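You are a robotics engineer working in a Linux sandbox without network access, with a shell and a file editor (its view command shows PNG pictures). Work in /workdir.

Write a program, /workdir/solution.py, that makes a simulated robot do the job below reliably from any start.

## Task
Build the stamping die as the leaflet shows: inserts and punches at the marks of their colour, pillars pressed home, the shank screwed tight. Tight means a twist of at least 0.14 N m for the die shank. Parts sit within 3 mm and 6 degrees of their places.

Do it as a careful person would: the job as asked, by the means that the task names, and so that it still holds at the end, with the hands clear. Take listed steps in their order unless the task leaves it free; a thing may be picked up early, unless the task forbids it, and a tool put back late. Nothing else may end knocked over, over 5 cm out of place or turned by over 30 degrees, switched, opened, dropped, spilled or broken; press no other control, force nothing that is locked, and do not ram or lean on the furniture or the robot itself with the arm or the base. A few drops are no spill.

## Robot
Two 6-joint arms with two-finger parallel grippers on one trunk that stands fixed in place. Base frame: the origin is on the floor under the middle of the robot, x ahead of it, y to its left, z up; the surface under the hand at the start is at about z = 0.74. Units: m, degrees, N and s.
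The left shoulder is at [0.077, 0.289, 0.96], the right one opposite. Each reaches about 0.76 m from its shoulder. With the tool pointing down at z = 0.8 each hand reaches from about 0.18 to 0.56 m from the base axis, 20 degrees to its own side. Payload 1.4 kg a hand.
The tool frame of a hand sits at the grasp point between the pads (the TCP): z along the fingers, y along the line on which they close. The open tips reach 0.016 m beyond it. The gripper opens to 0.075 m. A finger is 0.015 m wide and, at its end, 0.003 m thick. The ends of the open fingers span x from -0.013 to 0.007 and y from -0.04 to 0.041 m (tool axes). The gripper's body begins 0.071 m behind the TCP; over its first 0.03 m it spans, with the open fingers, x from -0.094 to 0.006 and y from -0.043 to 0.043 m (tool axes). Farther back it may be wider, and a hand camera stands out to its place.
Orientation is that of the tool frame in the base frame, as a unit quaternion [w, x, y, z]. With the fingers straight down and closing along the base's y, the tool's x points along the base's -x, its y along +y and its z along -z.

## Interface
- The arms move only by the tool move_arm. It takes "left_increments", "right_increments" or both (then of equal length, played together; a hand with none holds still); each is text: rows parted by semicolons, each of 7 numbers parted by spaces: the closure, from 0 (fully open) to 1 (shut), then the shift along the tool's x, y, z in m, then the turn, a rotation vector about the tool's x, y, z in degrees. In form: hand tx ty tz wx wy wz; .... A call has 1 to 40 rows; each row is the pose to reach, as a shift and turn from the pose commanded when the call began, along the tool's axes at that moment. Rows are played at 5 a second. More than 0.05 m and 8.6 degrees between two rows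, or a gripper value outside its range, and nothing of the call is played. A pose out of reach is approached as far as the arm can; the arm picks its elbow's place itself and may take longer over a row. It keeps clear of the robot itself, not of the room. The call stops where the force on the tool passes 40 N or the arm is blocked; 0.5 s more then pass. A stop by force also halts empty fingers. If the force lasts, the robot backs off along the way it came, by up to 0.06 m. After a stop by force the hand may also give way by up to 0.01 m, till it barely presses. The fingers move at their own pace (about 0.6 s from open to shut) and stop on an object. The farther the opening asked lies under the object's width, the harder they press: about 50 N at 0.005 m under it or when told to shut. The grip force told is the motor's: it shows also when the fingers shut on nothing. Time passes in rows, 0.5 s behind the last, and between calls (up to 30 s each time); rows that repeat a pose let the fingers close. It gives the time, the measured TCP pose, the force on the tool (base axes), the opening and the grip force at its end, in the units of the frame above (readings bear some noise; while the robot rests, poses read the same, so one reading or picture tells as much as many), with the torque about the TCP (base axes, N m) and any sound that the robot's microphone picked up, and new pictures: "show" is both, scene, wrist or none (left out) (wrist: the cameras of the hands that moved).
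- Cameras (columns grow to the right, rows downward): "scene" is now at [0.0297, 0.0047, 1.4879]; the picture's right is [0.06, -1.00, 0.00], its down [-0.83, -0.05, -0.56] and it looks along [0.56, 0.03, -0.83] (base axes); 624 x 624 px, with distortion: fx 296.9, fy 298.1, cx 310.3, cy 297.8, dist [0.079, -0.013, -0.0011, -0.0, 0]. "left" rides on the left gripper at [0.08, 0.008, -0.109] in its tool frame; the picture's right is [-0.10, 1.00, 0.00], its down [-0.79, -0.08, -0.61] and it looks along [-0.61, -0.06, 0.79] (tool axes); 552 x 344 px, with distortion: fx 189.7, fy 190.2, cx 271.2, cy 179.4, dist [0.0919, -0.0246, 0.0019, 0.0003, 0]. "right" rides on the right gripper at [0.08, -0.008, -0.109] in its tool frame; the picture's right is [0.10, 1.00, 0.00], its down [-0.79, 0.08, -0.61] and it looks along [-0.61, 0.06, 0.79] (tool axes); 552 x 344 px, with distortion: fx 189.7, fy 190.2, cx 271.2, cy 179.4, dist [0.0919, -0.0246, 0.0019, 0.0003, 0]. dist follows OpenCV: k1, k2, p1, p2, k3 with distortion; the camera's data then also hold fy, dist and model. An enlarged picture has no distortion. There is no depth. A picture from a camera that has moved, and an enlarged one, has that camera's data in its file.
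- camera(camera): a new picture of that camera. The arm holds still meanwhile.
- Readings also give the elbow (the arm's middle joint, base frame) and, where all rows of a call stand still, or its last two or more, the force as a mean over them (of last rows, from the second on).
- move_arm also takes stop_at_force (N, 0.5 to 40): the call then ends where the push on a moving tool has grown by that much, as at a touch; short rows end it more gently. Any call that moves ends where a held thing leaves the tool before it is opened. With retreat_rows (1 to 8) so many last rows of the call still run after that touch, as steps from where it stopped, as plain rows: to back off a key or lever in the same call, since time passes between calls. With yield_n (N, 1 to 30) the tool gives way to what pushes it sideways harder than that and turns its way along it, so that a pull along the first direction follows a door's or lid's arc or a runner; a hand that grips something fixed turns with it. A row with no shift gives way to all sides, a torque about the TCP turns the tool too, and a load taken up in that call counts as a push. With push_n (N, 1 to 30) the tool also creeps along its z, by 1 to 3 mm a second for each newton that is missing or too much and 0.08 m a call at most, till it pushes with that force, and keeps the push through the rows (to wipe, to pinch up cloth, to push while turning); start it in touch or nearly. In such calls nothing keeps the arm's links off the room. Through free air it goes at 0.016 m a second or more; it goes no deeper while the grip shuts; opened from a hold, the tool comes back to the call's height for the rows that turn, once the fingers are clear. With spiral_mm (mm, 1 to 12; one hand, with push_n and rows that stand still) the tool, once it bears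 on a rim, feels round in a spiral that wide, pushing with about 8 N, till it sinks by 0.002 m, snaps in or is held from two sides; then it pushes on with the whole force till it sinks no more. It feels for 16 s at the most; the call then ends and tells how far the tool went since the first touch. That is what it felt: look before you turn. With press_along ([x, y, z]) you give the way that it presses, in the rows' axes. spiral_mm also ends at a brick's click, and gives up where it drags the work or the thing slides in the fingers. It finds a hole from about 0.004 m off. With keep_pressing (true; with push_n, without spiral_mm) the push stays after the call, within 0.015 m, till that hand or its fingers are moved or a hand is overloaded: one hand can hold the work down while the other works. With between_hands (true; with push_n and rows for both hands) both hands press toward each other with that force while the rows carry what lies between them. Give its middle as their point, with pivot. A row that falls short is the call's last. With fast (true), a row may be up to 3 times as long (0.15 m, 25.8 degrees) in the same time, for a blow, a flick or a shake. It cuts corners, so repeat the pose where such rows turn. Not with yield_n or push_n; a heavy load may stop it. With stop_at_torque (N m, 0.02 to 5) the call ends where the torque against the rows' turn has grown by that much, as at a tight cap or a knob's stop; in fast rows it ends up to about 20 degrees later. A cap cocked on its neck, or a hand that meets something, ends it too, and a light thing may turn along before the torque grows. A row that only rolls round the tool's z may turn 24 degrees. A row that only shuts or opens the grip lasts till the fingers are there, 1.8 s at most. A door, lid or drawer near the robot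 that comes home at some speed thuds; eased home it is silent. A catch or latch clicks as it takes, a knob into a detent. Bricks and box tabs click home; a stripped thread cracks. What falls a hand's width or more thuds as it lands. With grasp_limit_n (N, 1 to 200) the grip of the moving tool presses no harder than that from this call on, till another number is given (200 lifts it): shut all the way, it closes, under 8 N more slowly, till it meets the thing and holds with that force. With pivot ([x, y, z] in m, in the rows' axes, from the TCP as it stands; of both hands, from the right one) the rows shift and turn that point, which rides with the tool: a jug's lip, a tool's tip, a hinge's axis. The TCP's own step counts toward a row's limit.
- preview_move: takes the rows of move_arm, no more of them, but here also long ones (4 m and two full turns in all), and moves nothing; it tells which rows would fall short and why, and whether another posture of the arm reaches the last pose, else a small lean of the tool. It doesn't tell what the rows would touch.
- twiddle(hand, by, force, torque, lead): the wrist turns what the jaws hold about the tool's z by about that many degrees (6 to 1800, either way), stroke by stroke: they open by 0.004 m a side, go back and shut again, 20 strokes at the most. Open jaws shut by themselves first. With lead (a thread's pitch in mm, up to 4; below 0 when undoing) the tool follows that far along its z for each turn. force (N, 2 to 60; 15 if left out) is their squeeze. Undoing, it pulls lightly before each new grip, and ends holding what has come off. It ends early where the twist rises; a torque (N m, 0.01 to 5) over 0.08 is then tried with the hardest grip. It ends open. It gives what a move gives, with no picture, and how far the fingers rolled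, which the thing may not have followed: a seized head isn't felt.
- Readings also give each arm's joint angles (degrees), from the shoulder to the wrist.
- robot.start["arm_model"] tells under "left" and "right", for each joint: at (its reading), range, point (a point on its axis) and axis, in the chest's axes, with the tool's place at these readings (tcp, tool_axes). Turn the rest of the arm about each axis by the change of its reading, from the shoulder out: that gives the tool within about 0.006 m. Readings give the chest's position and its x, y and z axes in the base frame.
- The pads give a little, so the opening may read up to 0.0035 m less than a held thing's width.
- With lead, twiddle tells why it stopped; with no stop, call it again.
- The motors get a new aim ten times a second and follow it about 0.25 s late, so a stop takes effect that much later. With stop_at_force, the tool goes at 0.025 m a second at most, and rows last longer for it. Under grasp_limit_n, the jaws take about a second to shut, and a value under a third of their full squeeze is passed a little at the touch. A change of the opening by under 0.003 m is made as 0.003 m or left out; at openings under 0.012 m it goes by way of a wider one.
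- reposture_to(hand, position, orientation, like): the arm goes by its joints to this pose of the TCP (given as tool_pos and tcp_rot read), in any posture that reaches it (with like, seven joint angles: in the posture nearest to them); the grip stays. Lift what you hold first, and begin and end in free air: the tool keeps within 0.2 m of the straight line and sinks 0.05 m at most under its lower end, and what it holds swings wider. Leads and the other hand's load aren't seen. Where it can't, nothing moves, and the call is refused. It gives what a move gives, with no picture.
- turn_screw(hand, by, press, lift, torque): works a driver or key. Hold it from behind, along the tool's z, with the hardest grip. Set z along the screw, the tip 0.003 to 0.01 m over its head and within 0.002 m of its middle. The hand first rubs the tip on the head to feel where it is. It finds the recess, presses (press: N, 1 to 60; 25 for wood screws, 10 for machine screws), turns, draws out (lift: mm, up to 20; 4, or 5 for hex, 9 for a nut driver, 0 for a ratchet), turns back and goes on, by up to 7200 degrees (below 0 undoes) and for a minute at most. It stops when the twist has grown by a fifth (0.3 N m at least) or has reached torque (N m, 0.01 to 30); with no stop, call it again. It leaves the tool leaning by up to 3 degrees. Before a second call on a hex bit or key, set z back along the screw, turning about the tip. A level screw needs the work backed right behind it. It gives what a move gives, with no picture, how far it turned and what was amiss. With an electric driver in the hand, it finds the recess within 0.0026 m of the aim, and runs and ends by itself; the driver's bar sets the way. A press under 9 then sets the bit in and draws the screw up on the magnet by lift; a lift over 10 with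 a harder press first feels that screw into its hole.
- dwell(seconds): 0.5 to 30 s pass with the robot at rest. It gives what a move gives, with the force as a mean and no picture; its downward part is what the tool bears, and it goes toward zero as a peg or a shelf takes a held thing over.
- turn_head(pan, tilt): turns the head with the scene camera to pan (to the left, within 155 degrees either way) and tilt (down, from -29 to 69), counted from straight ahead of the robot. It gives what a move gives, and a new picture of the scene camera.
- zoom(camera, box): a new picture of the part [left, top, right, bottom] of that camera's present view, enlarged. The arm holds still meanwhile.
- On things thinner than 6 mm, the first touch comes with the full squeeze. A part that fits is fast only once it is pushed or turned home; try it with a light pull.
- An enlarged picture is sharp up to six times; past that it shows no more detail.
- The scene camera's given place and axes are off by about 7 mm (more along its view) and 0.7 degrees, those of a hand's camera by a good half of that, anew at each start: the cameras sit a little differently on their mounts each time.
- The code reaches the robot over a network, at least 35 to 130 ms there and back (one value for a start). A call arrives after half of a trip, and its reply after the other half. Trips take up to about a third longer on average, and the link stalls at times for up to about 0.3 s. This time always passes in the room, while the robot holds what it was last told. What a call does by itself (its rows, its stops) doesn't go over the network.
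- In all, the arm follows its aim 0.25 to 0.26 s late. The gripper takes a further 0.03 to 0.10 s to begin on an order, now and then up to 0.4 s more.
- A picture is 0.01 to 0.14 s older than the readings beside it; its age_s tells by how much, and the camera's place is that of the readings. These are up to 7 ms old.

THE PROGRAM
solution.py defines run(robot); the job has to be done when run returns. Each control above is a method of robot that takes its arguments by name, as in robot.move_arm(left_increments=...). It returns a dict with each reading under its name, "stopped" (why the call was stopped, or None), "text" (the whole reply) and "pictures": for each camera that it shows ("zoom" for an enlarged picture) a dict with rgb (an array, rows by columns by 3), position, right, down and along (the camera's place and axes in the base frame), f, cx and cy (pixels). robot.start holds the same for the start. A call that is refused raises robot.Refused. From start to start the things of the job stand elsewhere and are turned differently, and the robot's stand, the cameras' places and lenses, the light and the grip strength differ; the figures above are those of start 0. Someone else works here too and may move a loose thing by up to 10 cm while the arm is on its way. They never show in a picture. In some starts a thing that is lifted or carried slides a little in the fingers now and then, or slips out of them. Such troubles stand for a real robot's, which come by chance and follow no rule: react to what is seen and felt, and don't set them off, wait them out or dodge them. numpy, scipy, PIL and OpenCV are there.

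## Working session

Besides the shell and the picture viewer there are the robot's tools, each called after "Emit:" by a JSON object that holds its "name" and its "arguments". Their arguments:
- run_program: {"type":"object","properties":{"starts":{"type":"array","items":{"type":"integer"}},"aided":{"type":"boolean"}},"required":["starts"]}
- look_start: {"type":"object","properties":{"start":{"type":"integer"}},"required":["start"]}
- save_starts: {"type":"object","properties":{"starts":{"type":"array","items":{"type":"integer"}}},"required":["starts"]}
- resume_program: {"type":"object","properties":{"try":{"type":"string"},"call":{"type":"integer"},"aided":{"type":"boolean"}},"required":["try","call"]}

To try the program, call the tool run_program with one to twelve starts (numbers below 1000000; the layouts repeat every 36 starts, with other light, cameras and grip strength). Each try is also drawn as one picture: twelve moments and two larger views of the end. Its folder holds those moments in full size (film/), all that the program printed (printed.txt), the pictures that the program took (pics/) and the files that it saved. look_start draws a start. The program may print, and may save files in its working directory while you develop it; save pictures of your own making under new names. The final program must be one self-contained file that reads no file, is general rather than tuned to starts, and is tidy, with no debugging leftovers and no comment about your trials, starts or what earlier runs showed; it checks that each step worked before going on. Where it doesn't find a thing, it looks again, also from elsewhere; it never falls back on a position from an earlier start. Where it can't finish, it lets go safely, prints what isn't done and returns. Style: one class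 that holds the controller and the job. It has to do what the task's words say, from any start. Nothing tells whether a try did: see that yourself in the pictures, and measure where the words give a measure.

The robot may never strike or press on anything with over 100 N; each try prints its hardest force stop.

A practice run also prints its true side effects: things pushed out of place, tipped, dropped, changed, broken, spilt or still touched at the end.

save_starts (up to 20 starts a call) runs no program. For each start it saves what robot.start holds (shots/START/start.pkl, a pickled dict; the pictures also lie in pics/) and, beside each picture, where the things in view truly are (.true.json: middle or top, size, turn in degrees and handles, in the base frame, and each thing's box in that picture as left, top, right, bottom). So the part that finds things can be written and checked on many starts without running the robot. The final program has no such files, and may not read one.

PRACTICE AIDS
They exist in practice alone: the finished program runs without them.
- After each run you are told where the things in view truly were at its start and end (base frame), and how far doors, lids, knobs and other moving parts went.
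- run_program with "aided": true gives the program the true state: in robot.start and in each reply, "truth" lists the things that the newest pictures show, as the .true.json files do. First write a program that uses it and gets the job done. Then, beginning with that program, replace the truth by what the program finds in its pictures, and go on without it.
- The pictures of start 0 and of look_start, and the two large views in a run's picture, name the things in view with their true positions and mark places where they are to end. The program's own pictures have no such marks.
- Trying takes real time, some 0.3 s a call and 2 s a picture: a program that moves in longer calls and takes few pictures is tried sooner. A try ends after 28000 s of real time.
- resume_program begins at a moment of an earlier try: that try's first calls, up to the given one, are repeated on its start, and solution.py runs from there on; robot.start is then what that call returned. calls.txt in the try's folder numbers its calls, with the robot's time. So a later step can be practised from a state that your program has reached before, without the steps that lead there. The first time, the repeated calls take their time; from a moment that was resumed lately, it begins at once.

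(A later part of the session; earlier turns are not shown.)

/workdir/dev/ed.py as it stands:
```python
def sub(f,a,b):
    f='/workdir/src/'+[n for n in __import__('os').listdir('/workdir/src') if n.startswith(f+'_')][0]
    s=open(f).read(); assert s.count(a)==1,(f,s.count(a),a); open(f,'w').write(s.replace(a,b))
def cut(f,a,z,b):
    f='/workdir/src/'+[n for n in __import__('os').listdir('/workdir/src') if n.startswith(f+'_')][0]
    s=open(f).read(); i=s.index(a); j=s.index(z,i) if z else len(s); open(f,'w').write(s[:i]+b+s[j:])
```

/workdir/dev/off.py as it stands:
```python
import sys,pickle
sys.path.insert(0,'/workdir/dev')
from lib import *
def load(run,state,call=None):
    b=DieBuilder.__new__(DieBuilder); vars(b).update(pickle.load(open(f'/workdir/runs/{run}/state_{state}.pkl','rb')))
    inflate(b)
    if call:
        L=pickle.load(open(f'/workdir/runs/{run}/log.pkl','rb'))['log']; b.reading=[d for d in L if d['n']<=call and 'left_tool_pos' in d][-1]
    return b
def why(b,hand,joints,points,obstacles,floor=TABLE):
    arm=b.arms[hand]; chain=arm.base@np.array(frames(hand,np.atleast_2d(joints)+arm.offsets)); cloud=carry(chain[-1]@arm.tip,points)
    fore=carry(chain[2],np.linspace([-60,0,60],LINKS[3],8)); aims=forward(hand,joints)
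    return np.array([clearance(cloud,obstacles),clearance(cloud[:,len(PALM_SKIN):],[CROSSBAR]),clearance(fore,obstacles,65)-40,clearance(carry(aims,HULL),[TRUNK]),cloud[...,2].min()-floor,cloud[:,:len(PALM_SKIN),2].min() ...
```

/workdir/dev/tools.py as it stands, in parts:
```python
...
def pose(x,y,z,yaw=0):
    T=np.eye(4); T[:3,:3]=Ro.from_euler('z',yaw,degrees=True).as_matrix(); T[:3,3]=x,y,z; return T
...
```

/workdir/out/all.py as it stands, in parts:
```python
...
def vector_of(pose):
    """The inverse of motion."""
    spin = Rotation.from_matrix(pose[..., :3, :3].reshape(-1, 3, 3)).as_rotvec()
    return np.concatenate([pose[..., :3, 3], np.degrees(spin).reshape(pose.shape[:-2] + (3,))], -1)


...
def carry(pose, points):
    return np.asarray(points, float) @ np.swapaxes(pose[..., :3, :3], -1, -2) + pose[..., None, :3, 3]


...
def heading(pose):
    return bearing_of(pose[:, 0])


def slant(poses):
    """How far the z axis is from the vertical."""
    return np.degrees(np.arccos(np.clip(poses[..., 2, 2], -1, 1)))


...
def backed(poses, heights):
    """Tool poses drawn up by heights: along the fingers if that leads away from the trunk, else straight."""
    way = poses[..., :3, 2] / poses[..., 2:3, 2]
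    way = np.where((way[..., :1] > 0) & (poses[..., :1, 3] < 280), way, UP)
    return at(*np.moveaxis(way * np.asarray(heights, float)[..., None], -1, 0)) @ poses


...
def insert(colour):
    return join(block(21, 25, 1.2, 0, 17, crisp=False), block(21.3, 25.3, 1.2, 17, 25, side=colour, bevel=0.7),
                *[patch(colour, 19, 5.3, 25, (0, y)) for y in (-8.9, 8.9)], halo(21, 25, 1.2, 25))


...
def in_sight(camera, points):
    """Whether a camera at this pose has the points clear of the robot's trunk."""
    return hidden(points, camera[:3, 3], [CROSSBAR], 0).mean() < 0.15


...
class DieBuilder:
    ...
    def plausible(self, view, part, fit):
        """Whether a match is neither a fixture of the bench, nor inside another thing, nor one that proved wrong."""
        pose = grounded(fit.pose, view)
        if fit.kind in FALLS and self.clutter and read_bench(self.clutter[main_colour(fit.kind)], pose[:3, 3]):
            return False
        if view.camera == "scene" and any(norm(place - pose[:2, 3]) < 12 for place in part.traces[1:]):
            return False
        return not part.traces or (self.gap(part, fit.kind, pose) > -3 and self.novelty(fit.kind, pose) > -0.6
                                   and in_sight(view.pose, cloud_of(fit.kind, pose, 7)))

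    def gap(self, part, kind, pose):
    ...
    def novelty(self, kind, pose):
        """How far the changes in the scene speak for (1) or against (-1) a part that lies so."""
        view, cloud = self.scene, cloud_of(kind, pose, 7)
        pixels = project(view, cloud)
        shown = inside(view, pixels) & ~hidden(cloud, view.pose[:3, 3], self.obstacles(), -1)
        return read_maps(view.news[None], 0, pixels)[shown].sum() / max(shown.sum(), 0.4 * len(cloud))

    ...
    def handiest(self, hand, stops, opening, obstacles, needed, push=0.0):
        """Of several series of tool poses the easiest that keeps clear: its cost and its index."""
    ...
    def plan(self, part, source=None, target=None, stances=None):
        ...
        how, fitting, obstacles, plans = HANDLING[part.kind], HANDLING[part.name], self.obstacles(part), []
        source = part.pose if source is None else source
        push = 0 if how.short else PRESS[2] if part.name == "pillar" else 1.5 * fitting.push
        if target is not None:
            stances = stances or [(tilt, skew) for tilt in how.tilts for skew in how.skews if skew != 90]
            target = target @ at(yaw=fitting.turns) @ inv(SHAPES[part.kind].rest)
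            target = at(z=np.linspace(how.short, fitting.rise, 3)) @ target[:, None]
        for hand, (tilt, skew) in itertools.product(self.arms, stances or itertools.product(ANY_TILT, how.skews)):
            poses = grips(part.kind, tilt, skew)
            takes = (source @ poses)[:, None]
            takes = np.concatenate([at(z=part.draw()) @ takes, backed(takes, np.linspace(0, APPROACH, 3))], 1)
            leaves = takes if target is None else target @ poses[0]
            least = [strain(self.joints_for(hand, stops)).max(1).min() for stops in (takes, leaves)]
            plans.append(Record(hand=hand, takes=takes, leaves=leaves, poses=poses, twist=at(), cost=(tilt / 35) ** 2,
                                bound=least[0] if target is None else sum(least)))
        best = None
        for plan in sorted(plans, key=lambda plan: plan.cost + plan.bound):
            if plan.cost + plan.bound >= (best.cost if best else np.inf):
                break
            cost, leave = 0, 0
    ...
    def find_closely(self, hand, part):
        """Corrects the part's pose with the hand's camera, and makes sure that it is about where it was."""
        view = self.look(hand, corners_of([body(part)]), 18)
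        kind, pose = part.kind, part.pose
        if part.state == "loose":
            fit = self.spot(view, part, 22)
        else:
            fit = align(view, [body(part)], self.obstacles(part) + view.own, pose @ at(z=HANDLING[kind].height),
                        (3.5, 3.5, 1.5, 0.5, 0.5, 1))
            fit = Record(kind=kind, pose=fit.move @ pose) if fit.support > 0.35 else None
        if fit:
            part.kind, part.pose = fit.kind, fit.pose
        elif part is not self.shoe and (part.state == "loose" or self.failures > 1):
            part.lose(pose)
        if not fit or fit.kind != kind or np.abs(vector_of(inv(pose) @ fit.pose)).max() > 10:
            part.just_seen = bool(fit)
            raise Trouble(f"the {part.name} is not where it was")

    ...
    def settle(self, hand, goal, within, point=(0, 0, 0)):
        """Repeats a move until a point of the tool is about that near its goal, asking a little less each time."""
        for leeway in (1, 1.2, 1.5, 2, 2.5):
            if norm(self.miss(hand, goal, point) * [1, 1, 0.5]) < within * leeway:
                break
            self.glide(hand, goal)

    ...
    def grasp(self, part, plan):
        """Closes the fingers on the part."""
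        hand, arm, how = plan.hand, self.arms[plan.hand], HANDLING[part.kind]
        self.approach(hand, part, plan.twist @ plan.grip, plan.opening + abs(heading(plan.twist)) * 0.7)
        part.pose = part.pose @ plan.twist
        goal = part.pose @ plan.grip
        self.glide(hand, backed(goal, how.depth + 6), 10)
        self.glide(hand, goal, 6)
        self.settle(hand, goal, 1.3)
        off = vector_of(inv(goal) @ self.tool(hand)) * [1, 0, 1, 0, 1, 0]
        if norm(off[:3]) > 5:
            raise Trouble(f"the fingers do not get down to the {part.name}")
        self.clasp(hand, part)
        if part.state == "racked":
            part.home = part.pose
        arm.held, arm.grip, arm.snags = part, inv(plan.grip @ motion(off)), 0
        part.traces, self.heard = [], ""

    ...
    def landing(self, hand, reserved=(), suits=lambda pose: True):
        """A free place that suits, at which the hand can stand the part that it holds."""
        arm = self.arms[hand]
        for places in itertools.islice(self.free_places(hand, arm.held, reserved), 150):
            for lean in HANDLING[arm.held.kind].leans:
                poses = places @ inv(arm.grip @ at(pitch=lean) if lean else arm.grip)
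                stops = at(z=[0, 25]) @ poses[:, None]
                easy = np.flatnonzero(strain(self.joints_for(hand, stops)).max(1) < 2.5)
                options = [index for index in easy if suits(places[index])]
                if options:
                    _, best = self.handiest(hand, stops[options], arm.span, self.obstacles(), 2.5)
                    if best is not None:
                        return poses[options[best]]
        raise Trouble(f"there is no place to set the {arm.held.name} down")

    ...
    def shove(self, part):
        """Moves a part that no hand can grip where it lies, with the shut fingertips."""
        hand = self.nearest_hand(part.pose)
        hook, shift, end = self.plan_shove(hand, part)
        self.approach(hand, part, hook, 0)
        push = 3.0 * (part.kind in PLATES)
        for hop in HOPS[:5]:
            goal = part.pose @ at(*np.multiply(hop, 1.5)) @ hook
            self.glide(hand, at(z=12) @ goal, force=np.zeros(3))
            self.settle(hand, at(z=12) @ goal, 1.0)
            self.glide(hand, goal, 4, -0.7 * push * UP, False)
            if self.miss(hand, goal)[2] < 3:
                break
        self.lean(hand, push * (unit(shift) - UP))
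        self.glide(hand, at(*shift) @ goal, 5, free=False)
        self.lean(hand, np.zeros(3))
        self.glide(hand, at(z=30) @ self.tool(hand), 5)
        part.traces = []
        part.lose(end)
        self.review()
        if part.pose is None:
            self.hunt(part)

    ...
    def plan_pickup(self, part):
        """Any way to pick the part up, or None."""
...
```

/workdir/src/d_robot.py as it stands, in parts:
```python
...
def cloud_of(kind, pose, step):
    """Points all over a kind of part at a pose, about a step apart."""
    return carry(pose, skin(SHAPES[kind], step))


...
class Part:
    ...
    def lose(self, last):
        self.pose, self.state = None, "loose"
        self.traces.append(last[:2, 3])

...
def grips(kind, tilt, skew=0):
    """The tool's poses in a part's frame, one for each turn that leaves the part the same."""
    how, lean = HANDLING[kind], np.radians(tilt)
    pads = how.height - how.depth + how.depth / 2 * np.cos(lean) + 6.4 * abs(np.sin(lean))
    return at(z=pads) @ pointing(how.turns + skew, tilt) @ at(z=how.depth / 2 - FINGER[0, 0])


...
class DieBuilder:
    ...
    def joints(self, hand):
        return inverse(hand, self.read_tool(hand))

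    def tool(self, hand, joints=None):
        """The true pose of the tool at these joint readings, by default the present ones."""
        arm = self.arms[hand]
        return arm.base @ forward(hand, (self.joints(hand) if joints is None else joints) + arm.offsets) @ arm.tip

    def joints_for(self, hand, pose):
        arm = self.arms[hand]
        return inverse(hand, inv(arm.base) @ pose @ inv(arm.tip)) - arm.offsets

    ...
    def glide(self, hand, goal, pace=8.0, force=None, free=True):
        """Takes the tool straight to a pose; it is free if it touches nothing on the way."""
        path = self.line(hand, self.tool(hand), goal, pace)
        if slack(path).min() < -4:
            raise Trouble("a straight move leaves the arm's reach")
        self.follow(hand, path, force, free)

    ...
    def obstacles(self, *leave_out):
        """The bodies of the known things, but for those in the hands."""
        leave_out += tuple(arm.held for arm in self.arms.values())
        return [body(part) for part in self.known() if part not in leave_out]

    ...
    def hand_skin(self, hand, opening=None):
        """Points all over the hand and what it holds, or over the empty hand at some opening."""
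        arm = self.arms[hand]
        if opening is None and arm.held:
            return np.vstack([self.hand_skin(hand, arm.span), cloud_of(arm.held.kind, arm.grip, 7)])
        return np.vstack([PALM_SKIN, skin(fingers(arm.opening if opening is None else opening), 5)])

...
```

```bash
cd /workdir; python3 - <<'E'
import sys; sys.path.insert(0,'/workdir/dev')
from off import *
b=load('056_start24',570); p=next(p for p in b.parts if p.name=='top plate'); print(p.pose[:3,3],heading(p.pose))
for a in b.arms.values(): print(a.offsets,vector_of(a.tip))
for xy in ((655,592),(637,603),(620,612),(600,622),(580,632)):
    p.pose=at(*xy,740,yaw=heading(p.pose)); pl=b.plan_pickup(p)
    if not pl: print(xy,None); continue
    J=b.joints_for(pl.hand,p.pose@pl.grip)
    print(xy,round(pl.cost,2),round(180-slant(pl.grip)),J,why(b,pl.hand,J,b.hand_skin(pl.hand,pl.opening),b.obstacles(p),TABLE-12))
for t in (45,50,55):
  for k in ('top plate','stripper','guide','red insert','spring','bush'):
    g=grips(k,t)[0]; print(k,t,carry(g,PALM_SKIN)[:,2].min().round(1),end='; ')
  print()
L=pickle.load(open('runs/056_start24/log.pkl','rb'))['log']
for d in L:
    if d['n'] in(653,654,688,689) : b.reading=d; print(d['n'],b.tool('left')[:3,3],180-slant(b.tool('left')),b.joints('left'))
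E
```

```text
[658.1  595.55 740.  ] -9.64655516533187
[0.45 0.4  1.74 2.25 0.27 4.01] [ 0.48  0.06 -0.55  0.09  0.05  0.11]
[ 1.3   1.02 -0.04  0.92  1.08  0.51] [ 0.3   0.81  0.18  0.18  0.02 -0.02]
(655, 592) 3.19 50 [32.29 80.79 33.65 20.98 30.31 26.68] [25.  25.  25.  25.  15.3 12.5]
(637, 603) 2.49 50 [34.21 76.78 41.67 17.87 31.54 28.41] [25.  25.  25.  25.  15.3 12.5]
(620, 612) 2.19 50 [35.97 73.7  47.79 15.7  32.64 30.02] [25.  25.  25.  25.  15.3 12.5]
(600, 622) 2.02 45 [37.03 73.91 44.29 24.28 30.33 33.56] [25.  25.  25.  25.  15.3 25.9]
(580, 632) 1.75 45 [39.14 70.83 50.33 22.39 31.47 35.63] [25.  25.  25.  25.  15.3 25.9]
top plate 45 25.9; stripper 45 24.4; guide 45 43.9; red insert 45 39.9; spring 45 39.9; bush 45 32.9; 
top plate 50 12.5; stripper 50 11.0; guide 50 30.5; red insert 50 26.5; spring 50 26.5; bush 50 19.5; 
top plate 55 -0.9; stripper 55 -2.4; guide 55 17.1; red insert 55 13.1; spring 55 13.1; bush 55 6.1; 
653 [639.53 604.84 759.15] 55.395084548547885 [35.2  79.33 38.86 15.52 38.1  30.42]
654 [638.97 605.11 759.91] 55.36263445272937 [35.2  78.81 39.77 14.99 37.88 30.34]
688 [635.32 599.91 761.11] 50.1049408833056 [34.05 80.65 32.56 25.04 34.12 32.06]
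689 [635.3  600.1  761.58] 50.23832068572304 [34.07 80.32 33.22 24.55 34.16 32.15]
```

```bash
cd /workdir; dev/tg 056_start22 88 275 170 | grep -v "TROUBLE\|PROP\|leads\|see_grip\|enter\|press\|seated" | head -48
```

```text
[90 t222 f222] find_closely red insert [ 239.4 -138.4 738.8] [0.91, 0.91, 0.91, 0.91]
[94 t227 f222] grasp red insert w 24.2
[95 t228 f222] !! play stopped in row 4 (right hand): the held thing left the tool; the commanded pose is now the measured one
[96 t229 f222] regain right False
[103 t242 f282] review [] [('grey insert on its face', ([231., -27.]))] [ 0.1 -0.2 0.2 -0.3 0. -0.2] s0.84 60
[103 t242 f282] shoe_way [369. 2.] [360. -10.] 0.62 []
[106 t264 f285] find_closely shoe [368.1 3.5 738.5] [0.88, 0.88, 0.88]
[110 t269 f285] grasp shoe w 33.1
[120 t288 f299] review [] [('grey insert on its face', ([232., -27.]))] [-0.8 0.5 1.4 -0.7 -0.2 0.3] s0.83 14
[120 t288 f299] shoe_way [361. -8.] [361. -8.] 0.08 []
[123 t300 f315] !! find_closely the red insert is not where it was
[129 t314 f358] review ['red insert'] [('grey insert on its face', ([232., -27.]))] [ 0.1 -0.1 0.1 -0.4 0. -0.1] s0.84 43
[143 t364 f548] review ['red insert'] [('grey insert on its face', ([232., -27.]))] [-0. -0. 0.1 -0.4 0. -0. ] s0.84 43
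[151 t386 f695] hunt red insert loose [ 240. -140. 740.] 147 true []
[151 t386 f695] shoe_way [360. -8.] [360. -8.] 0.07 []
[153 t405 f711] find_closely red insert [ 240.4 -139.4 739.1] [0.9, 0.9, 0.9, 0.9, 0.46, 0.52, 0.38, 0.52, 0.45, 0.46, 0.5, 0.54, 0.48, 0.33, 0.36, 0.25]
[156 t411 f711] grasp red insert w 24.2
[169 t430 f717] == STEP fit_part 0 True fail 3
[171 t433 f720] find_closely yellow insert [237.2 34.7 739.9] [0.81, 0.82, 0.81]
[175 t438 f720] !! grasp the fingers missed the yellow insert
[183 t453 f749] review [] [('grey insert on its face', ([232., -27.]))] [-0.5 0.4 0.2 -0.4 0. 0.2] s0.79 29
[187 t469 f765] find_closely yellow insert [288. 51.7 739.8] [0.9, 0.9, 0.91, 0.9, 0.4, 0.43, 0.42, 0.42, 0.43, 0.48, 0.43, 0.48, 0.41, 0.26, 0.2, 0.52]
[190 t475 f765] grasp yellow insert w 24.2
[203 t491 f771] == STEP fit_part 1 True fail 1
[208 t510 f774] find_closely blue insert [ 355.6 -322.7 739. ] [0.88, 0.88, 0.87]
[212 t515 f774] grasp blue insert w 24.2
[225 t533 f780] == STEP fit_part 2 True fail 0
[232 t558 f797] !! find_closely the grey insert is not where it was
[239 t574 f807] review [] [] [-1.2 0.2 0. -0.2 -0. 0.1] s0.75 10
[243 t588 f823] !! find_closely the grey insert is not where it was
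[250 t604 f865] review ['grey insert'] [] [ 0. 0.1 -0.2 -0.2 0. 0. ] s0.75 42
[259 t634 f1022] hunt grey insert loose [226. -27. 740.] 157 true []
[262 t661 f1038] find_closely grey insert [224.9 -30. 740.1] [0.79, 0.78, 0.79, 0.79, 0.43, 0.32, 0.32, 0.27, 0.53, 0.46, 0.45, 0.45, 0.43, 0.56, 0.49, 0.29]
[265 t666 f1038] grasp grey insert w 24.2
```

```bash
cd /workdir; python3 dev/vf.py 056_start22 l 299 315 | cut -c1-110; python3 dev/vf.py 056_start22 l 807 823 | cut -c1-110; python3 dev/vf.py 056_start22 299 299r 807 807r
```

```text
299 call 123 right match red insert 1 0.9 [-0.86  0.74 -1.56 -0.01 -0.02  0.17]
300 call 123 right match red insert 1 0.9 [ 0.69 -0.41 -1.45  0.01  0.   -1.88]
301 call 123 right match red insert 1 0.9 [ 0.69  0.59 -1.43 -0.    0.    1.26]
302 call 123 right match red insert 1 0.9 [ 0.75 -0.75 -1.47  0.02  0.   -2.17]
303 call 123 right match red insert on its face 1 0.41 [ 0.21 -5.25 -3.82  0.06  0.03  4.29]
304 call 123 right match red insert on its face 1 0.41 [ 0.47 -5.08 -3.84  0.06  0.04  3.85]
305 call 123 right match red insert on its face 1 0.37 [ 0.04 -6.05 -2.68  0.04 -0.05  2.01]
306 call 123 right match red insert on its face 1 0.35 [-0.23 -1.88 -3.79 -0.02  0.03  1.1 ]
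307 call 123 right match red insert on its side 1 0.51 [-0.24  3.89 -2.02 -0.15  0.19 -0.39]
308 call 123 right match red insert on its side 1 0.51 [-0.79  1.71 -0.52  0.07 -0.    5.01]
309 call 123 right match red insert on its side 1 0.52 [-0.28  4.29 -1.2  -0.07  0.24  0.94]
310 call 123 right match red insert on its side 1 0.54 [ 0.74 -3.57  2.29  0.28 -0.3   2.28]
311 call 123 right match upturned red insert 1 0.52 [-0.74 -6.21  1.64  0.06  0.14  4.82]
312 call 123 right match upturned red insert 1 0.27 [-0.78  7.84  2.41 -0.02  0.12 -4.67]
313 call 123 right match upturned red insert 1 0.27 [ 2.9   1.13 -0.4  -0.    0.11  1.47]
314 call 123 right match upturned red insert 1 0.25 [1.37 4.63 3.94 0.01 0.04 1.22]
807 call 243 left match grey insert 1 0.89 [ 0.45 -0.03 -0.59  0.02 -0.04  0.09]
808 call 243 left match grey insert 1 0.89 [-2.41  1.97 -0.26  0.01 -0.08 -0.26]
809 call 243 left match grey insert 1 0.89 [ 2.38 -0.71 -0.25 -0.02  0.06  0.63]
810 call 243 left match grey insert 1 0.89 [-2.47 -0.07 -0.28 -0.   -0.07  5.88]
811 call 243 left match grey insert on its face 1 0.6 [ 1.75 -0.64  2.92  0.02  0.04 -3.36]
812 call 243 left match grey insert on its face 1 0.63 [ 0.32 -1.48  0.28 -0.    0.06 -5.19]
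813 call 243 left match grey insert on its face 1 0.42 [ 0.95  5.11  2.14 -0.02  0.09 -7.38]
814 call 243 left match grey insert on its face 1 0.43 [ 0.05 -5.24 -0.9   0.08  0.07 13.09]
815 call 243 left match grey insert on its side 1 0.49 [ 0.6  -2.31  0.63 -0.03  0.04 -4.8 ]
816 call 243 left match grey insert on its side 1 0.51 [-1.53 -5.88 -2.    0.13  0.01 -4.05]
817 call 243 left match grey insert on its side 1 0.54 [-1.68 -6.52  0.15 -0.02  0.12 -4.63]
818 call 243 left match grey insert on its side 1 0.51 [-2.12  3.96 -0.98 -0.    0.11  8.44]
819 call 243 left match upturned grey insert 1 0.47 [-3.46 -5.48 -0.07 -0.04 -0.1   1.54]
820 call 243 left match upturned grey insert 1 0.5 [-3.99 -5.1   0.05 -0.    0.01  2.3 ]
821 call 243 left match upturned grey insert 1 0.51 [-3.41 -4.81 -0.28 -0.03  0.06 -0.82]
822 call 243 left match upturned grey insert 1 0.51 [-3.32 -4.63 -0.13 -0.02  0.04 -0.05]
```

View /workdir/out/m.png

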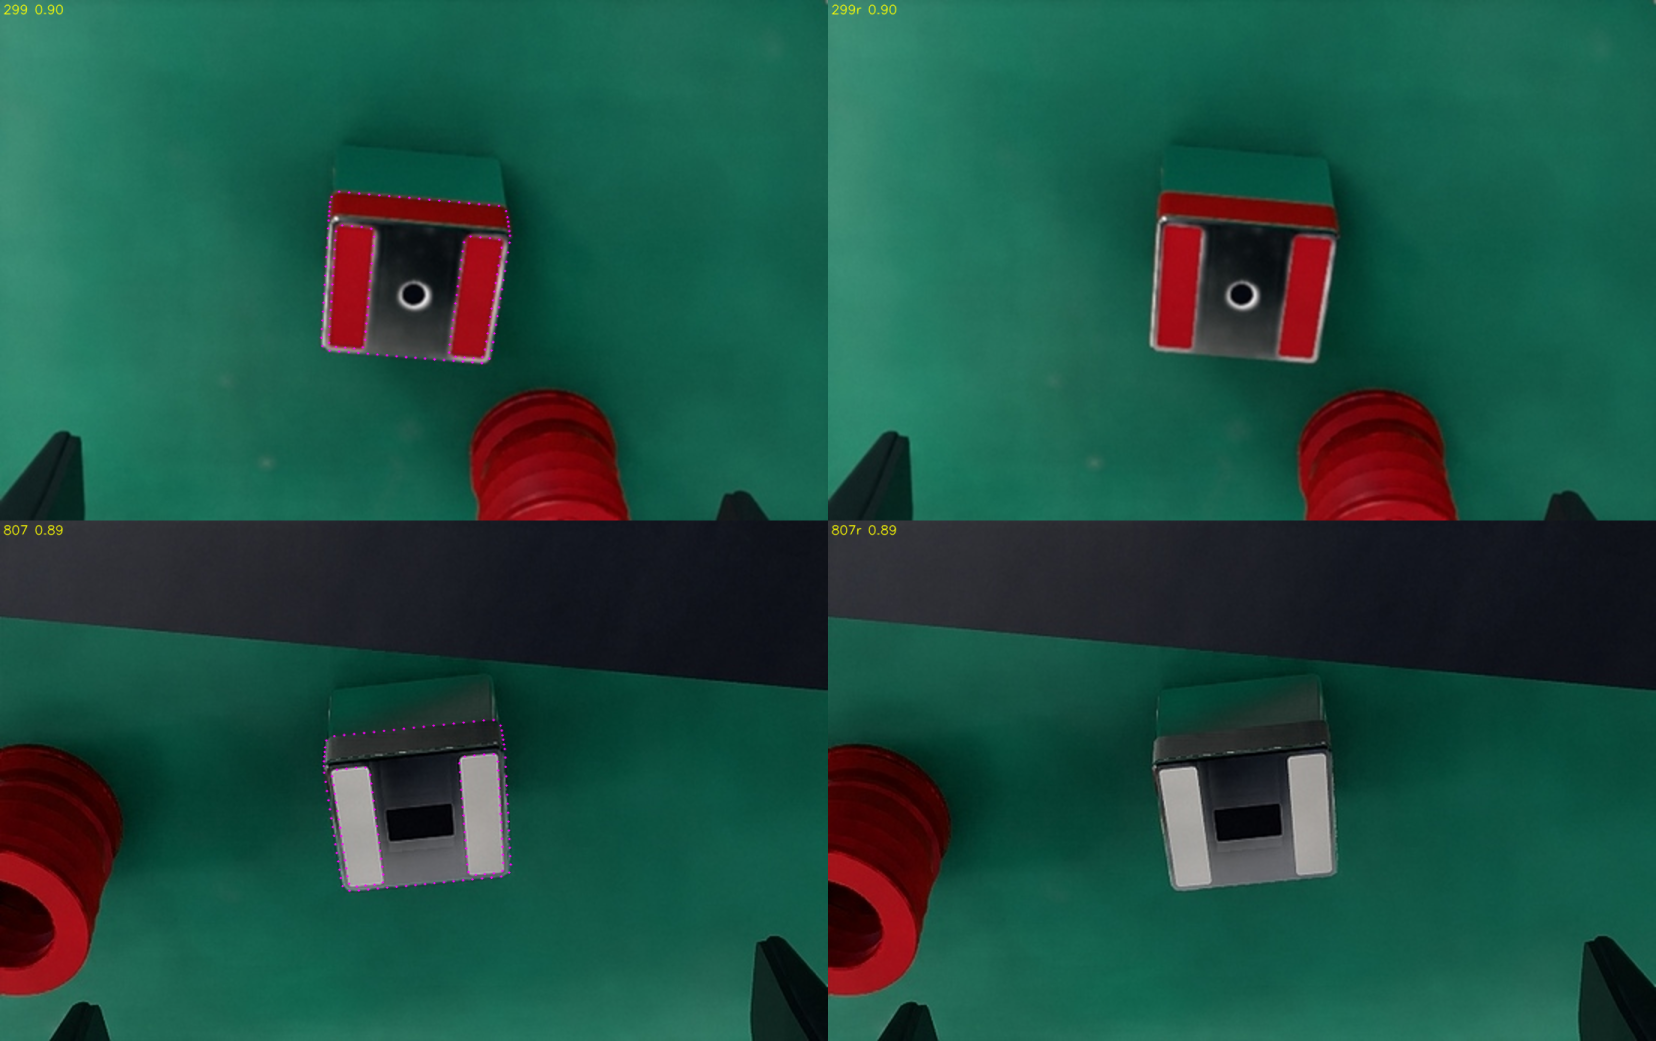

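```bash
cd /workdir; cat > dev/e21.py <<'E'
from ed import *
sub('e','''        return not part.traces or (self.gap(part, fit.kind, pose) > -3 and self.novelty(fit.kind, pose) > -0.6
                                   and in_sight(view.pose, cloud_of(fit.kind, pose, 7)))
''','''        if part.traces and part.pose is None:
            if self.novelty(fit.kind, pose) <= -0.6 or not in_sight(view.pose, cloud_of(fit.kind, pose, 7)):
                return False
        return not part.traces or self.gap(part, fit.kind, pose) > -3
''')
sub('f','''            part.lose(pose)
        if not fit or fit.kind != kind or np.abs(vector_of(inv(pose) @ fit.pose)).max() > 10:
            part.just_seen = bool(fit)
            raise''','''            part.lose(pose)
        part.just_seen = bool(fit)
        if not fit or fit.kind != kind or np.abs(vector_of(inv(pose) @ fit.pose)).max() > 10:
            raise''')
sub('f','''        self.glide(hand, backed(goal, how.depth + 6), 10)
        self.glide(hand, goal, 6)
''','''        self.glide(hand, backed(goal, how.depth + 6), 10)
        part.just_seen = False
        self.glide(hand, goal, 6)
''')
sub('f','''            self.settle(hand, at(z=12) @ goal, 1.0)
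''','''            self.settle(hand, at(z=12) @ goal, 1.0)
            part.just_seen = False
''')
sub('f','''            poses = grips(part.kind, tilt, skew)
''','''            poses = grips(part.kind, tilt, skew)
            if carry(poses[0], PALM_SKIN)[:, 2].min() < 2.5:
                continue
''')
sub('f','''                options = [index for index in easy if suits(places[index])]
                if options:
                    _, best = self.handiest(hand, stops[options], arm.span, self.obstacles(), 2.5)
                    if best is not None:
                        return poses[options[best]]
''','''                while len(easy):
                    _, best = self.handiest(hand, stops[easy], arm.span, self.obstacles(), 1.0)
                    if best is None:
                        break
                    if suits(places[easy[best]]):
                        return poses[easy[best]]
                    easy = np.delete(easy, best)
''')
E
cd dev; python3 e21.py; cd ..; python3 /tmp/t2.py 2>&1 | tail -9; dev/tg 056_start23 210 245 170 | grep -v "TROUBLE" | head; python3 dev/vf.py 056_start23 l 190 240 | grep guide | cut -c1-110 | head -20
```

```text
055_start121 guide on its side left [413. 200.] [424. 140.] 0.2
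055_start121 guide on end left [321. 211.] [424. 160.] 0.1
055_start121 lying spring left [361. 391.] [324. 600.] 0.3
055_start121 lying bush left [347. 185.] [404. 100.] 0.3
upturned bush always direct
055_start121 red insert on its face right [ 286. -281.] [ 444. -380.] 0.1
055_start121 lying pillar right [ 341. -161.] [ 424. -120.] 0.3
055_start121 red punch on its face left [ 266. -142.] [304. 620.] 9.8
055_start121 lying shank right [ 404. -117.] [404. -80.] 0.3
[210 t394 f256] press guide True '' 4.0 [-1.2 0.9 -0.2]
[215 t398 f258] seated guide True [ 0.5 -0.2 -0.5 0.1 0.5 -0. ] s0.75
[215 t398 f258] == STEP fit_part 4 True fail 0
[215 t398 f258] plan_pickup guide twist_for [ 0. 0. 15.]
[218 t407 f262] !! find_closely the guide is not where it was
[223 t414 f270] review [] [] [ 1.7 -2.5 1.8 -0.1 -0. -0.1] s0.68 8
[223 t414 f270] plan_pickup guide twist_for [ 0. 0. 50.]
[226 t422 f279] !! find_closely the guide is not where it was
[232 t432 f287] review [] [] [-0. -0.7 2. -0.2 -0. 0. ] s0.68 8
[232 t432 f287] plan_pickup guide twist_for [ 0. 0. 30.]
```

```bash
cd /workdir; python3 dev/vf.py 056_start23 l 258 296 | grep "guide " | grep -v "on end\|on its" | cut -c1-110 | head -20; dev/tg 056_start23 232 262 150 | head -8; python3 - <<'E'
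import sys; sys.path.insert(0,'/workdir/dev')
from off import *
b=load('056_start23',215)
print([(p.pose[:3,3],heading(p.pose)) for p in b.parts if p.name=='guide'])
for h,a in b.arms.items(): print(h,vector_of(at(*-SHOULDERS[h])@a.base@at(*SHOULDERS[h])),a.offsets,vector_of(a.tip))
E
```

```text
258 call 218 left match guide 1 0.35 [-0.05  6.82  0.91 -0.04  0.04  0.97]
259 call 218 left match guide 1 0.44 [ 4.6  -2.48  7.32  0.03 -0.16  2.46]
260 call 218 left match guide 1 0.19 [-1.1   9.88  2.84 -0.08 -0.   -7.45]
261 call 218 left match guide 1 0.35 [-4.65 -0.29  8.61 -0.05 -0.22  2.21]
270 call 226 left match guide 1 0.58 [-0.16 -3.25 -8.18  0.22  0.16  1.3 ]
271 call 226 left match guide 1 0.65 [ 0.09 -0.63  1.19  0.2   0.11 -0.02]
272 call 226 left match guide 1 0.6 [ 1.33  0.26  1.04 -0.13  0.08  1.31]
273 call 226 left match guide 1 0.6 [ 1.5  -1.06  1.01  0.13 -0.1   0.78]
274 call 226 left match guide 1 0.66 [-1.34  5.09  4.62  0.05  0.51  3.96]
287 call 235 left match guide 1 0.64 [-2.76 -9.74 -4.37 -0.03 -0.04 -1.25]
288 call 235 left match guide 1 0.64 [-1.98  0.74  1.1  -0.43  0.91 -0.83]
289 call 235 left match guide 1 0.65 [-4.87 -0.66  0.83 -0.28  0.4  -1.69]
294 call 251 left match guide 1 0.73 [-5.88  0.4  -0.56 -0.25 -0.1  -0.01]
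295 call 251 left match guide 1 0.75 [-2.12 -0.61  0.26  0.23 -0.23 -0.17]
[232 t432 f287] review [] [] [-0. -0.7 2. -0.2 -0. 0. ] s0.68 8
[232 t432 f287] plan_pickup guide twist_for [ 0. 0. 30.]
[235 t440 f294] find_closely guide [727.6 413.4 740.2] [0.64, 0.64, 0.65, 0.52, 0.53, 0.52, 0.52]
[241 t448 f294] grasp guide w 9.2
[242 t449 f294] landing guide [464. 260. 740.] [ -8. 30. 146. -55. -5. -5.]
[251 t472 f304] find_closely guide [460.9 260.8 740.3] [0.73, 0.75, 0.74, 0.44, 0.57, 0.62, 0.5, 0.45, 0.21, 0.2]
[255 t477 f304] grasp guide w 9.3
[258 t483 f307] see_grip [ 1. -0.1 -2.6 -0.2 -0.9 0. ] s0.76 [-2.8 -0.5 -5.5 -0.6 -1.7 0.1] s0.72 [ 0.2 -0.7 0.5 -0.2 0.3 -0.3] s0.42
[(array([710.7 , 419.76, 740.  ]), np.float64(-46.83222360332083)), (array([273.5 ,  39.69, 748.  ]), np.float64(-80.18343255963794))]
left [ 1.17  0.47 -0.03 -0.47 -1.1  -0.  ] [-0.26  0.75  1.46  3.29 -2.25  0.35] [-0.42 -1.06 -0.22  0.14  0.01  0.07]
right [ 1.46 -3.93 -0.81  0.32 -1.37  0.  ] [ 0.59  1.92 -0.    4.1  -0.01 -0.02] [-1.14  1.67  0.23  0.02 -0.08 -0.08]
```

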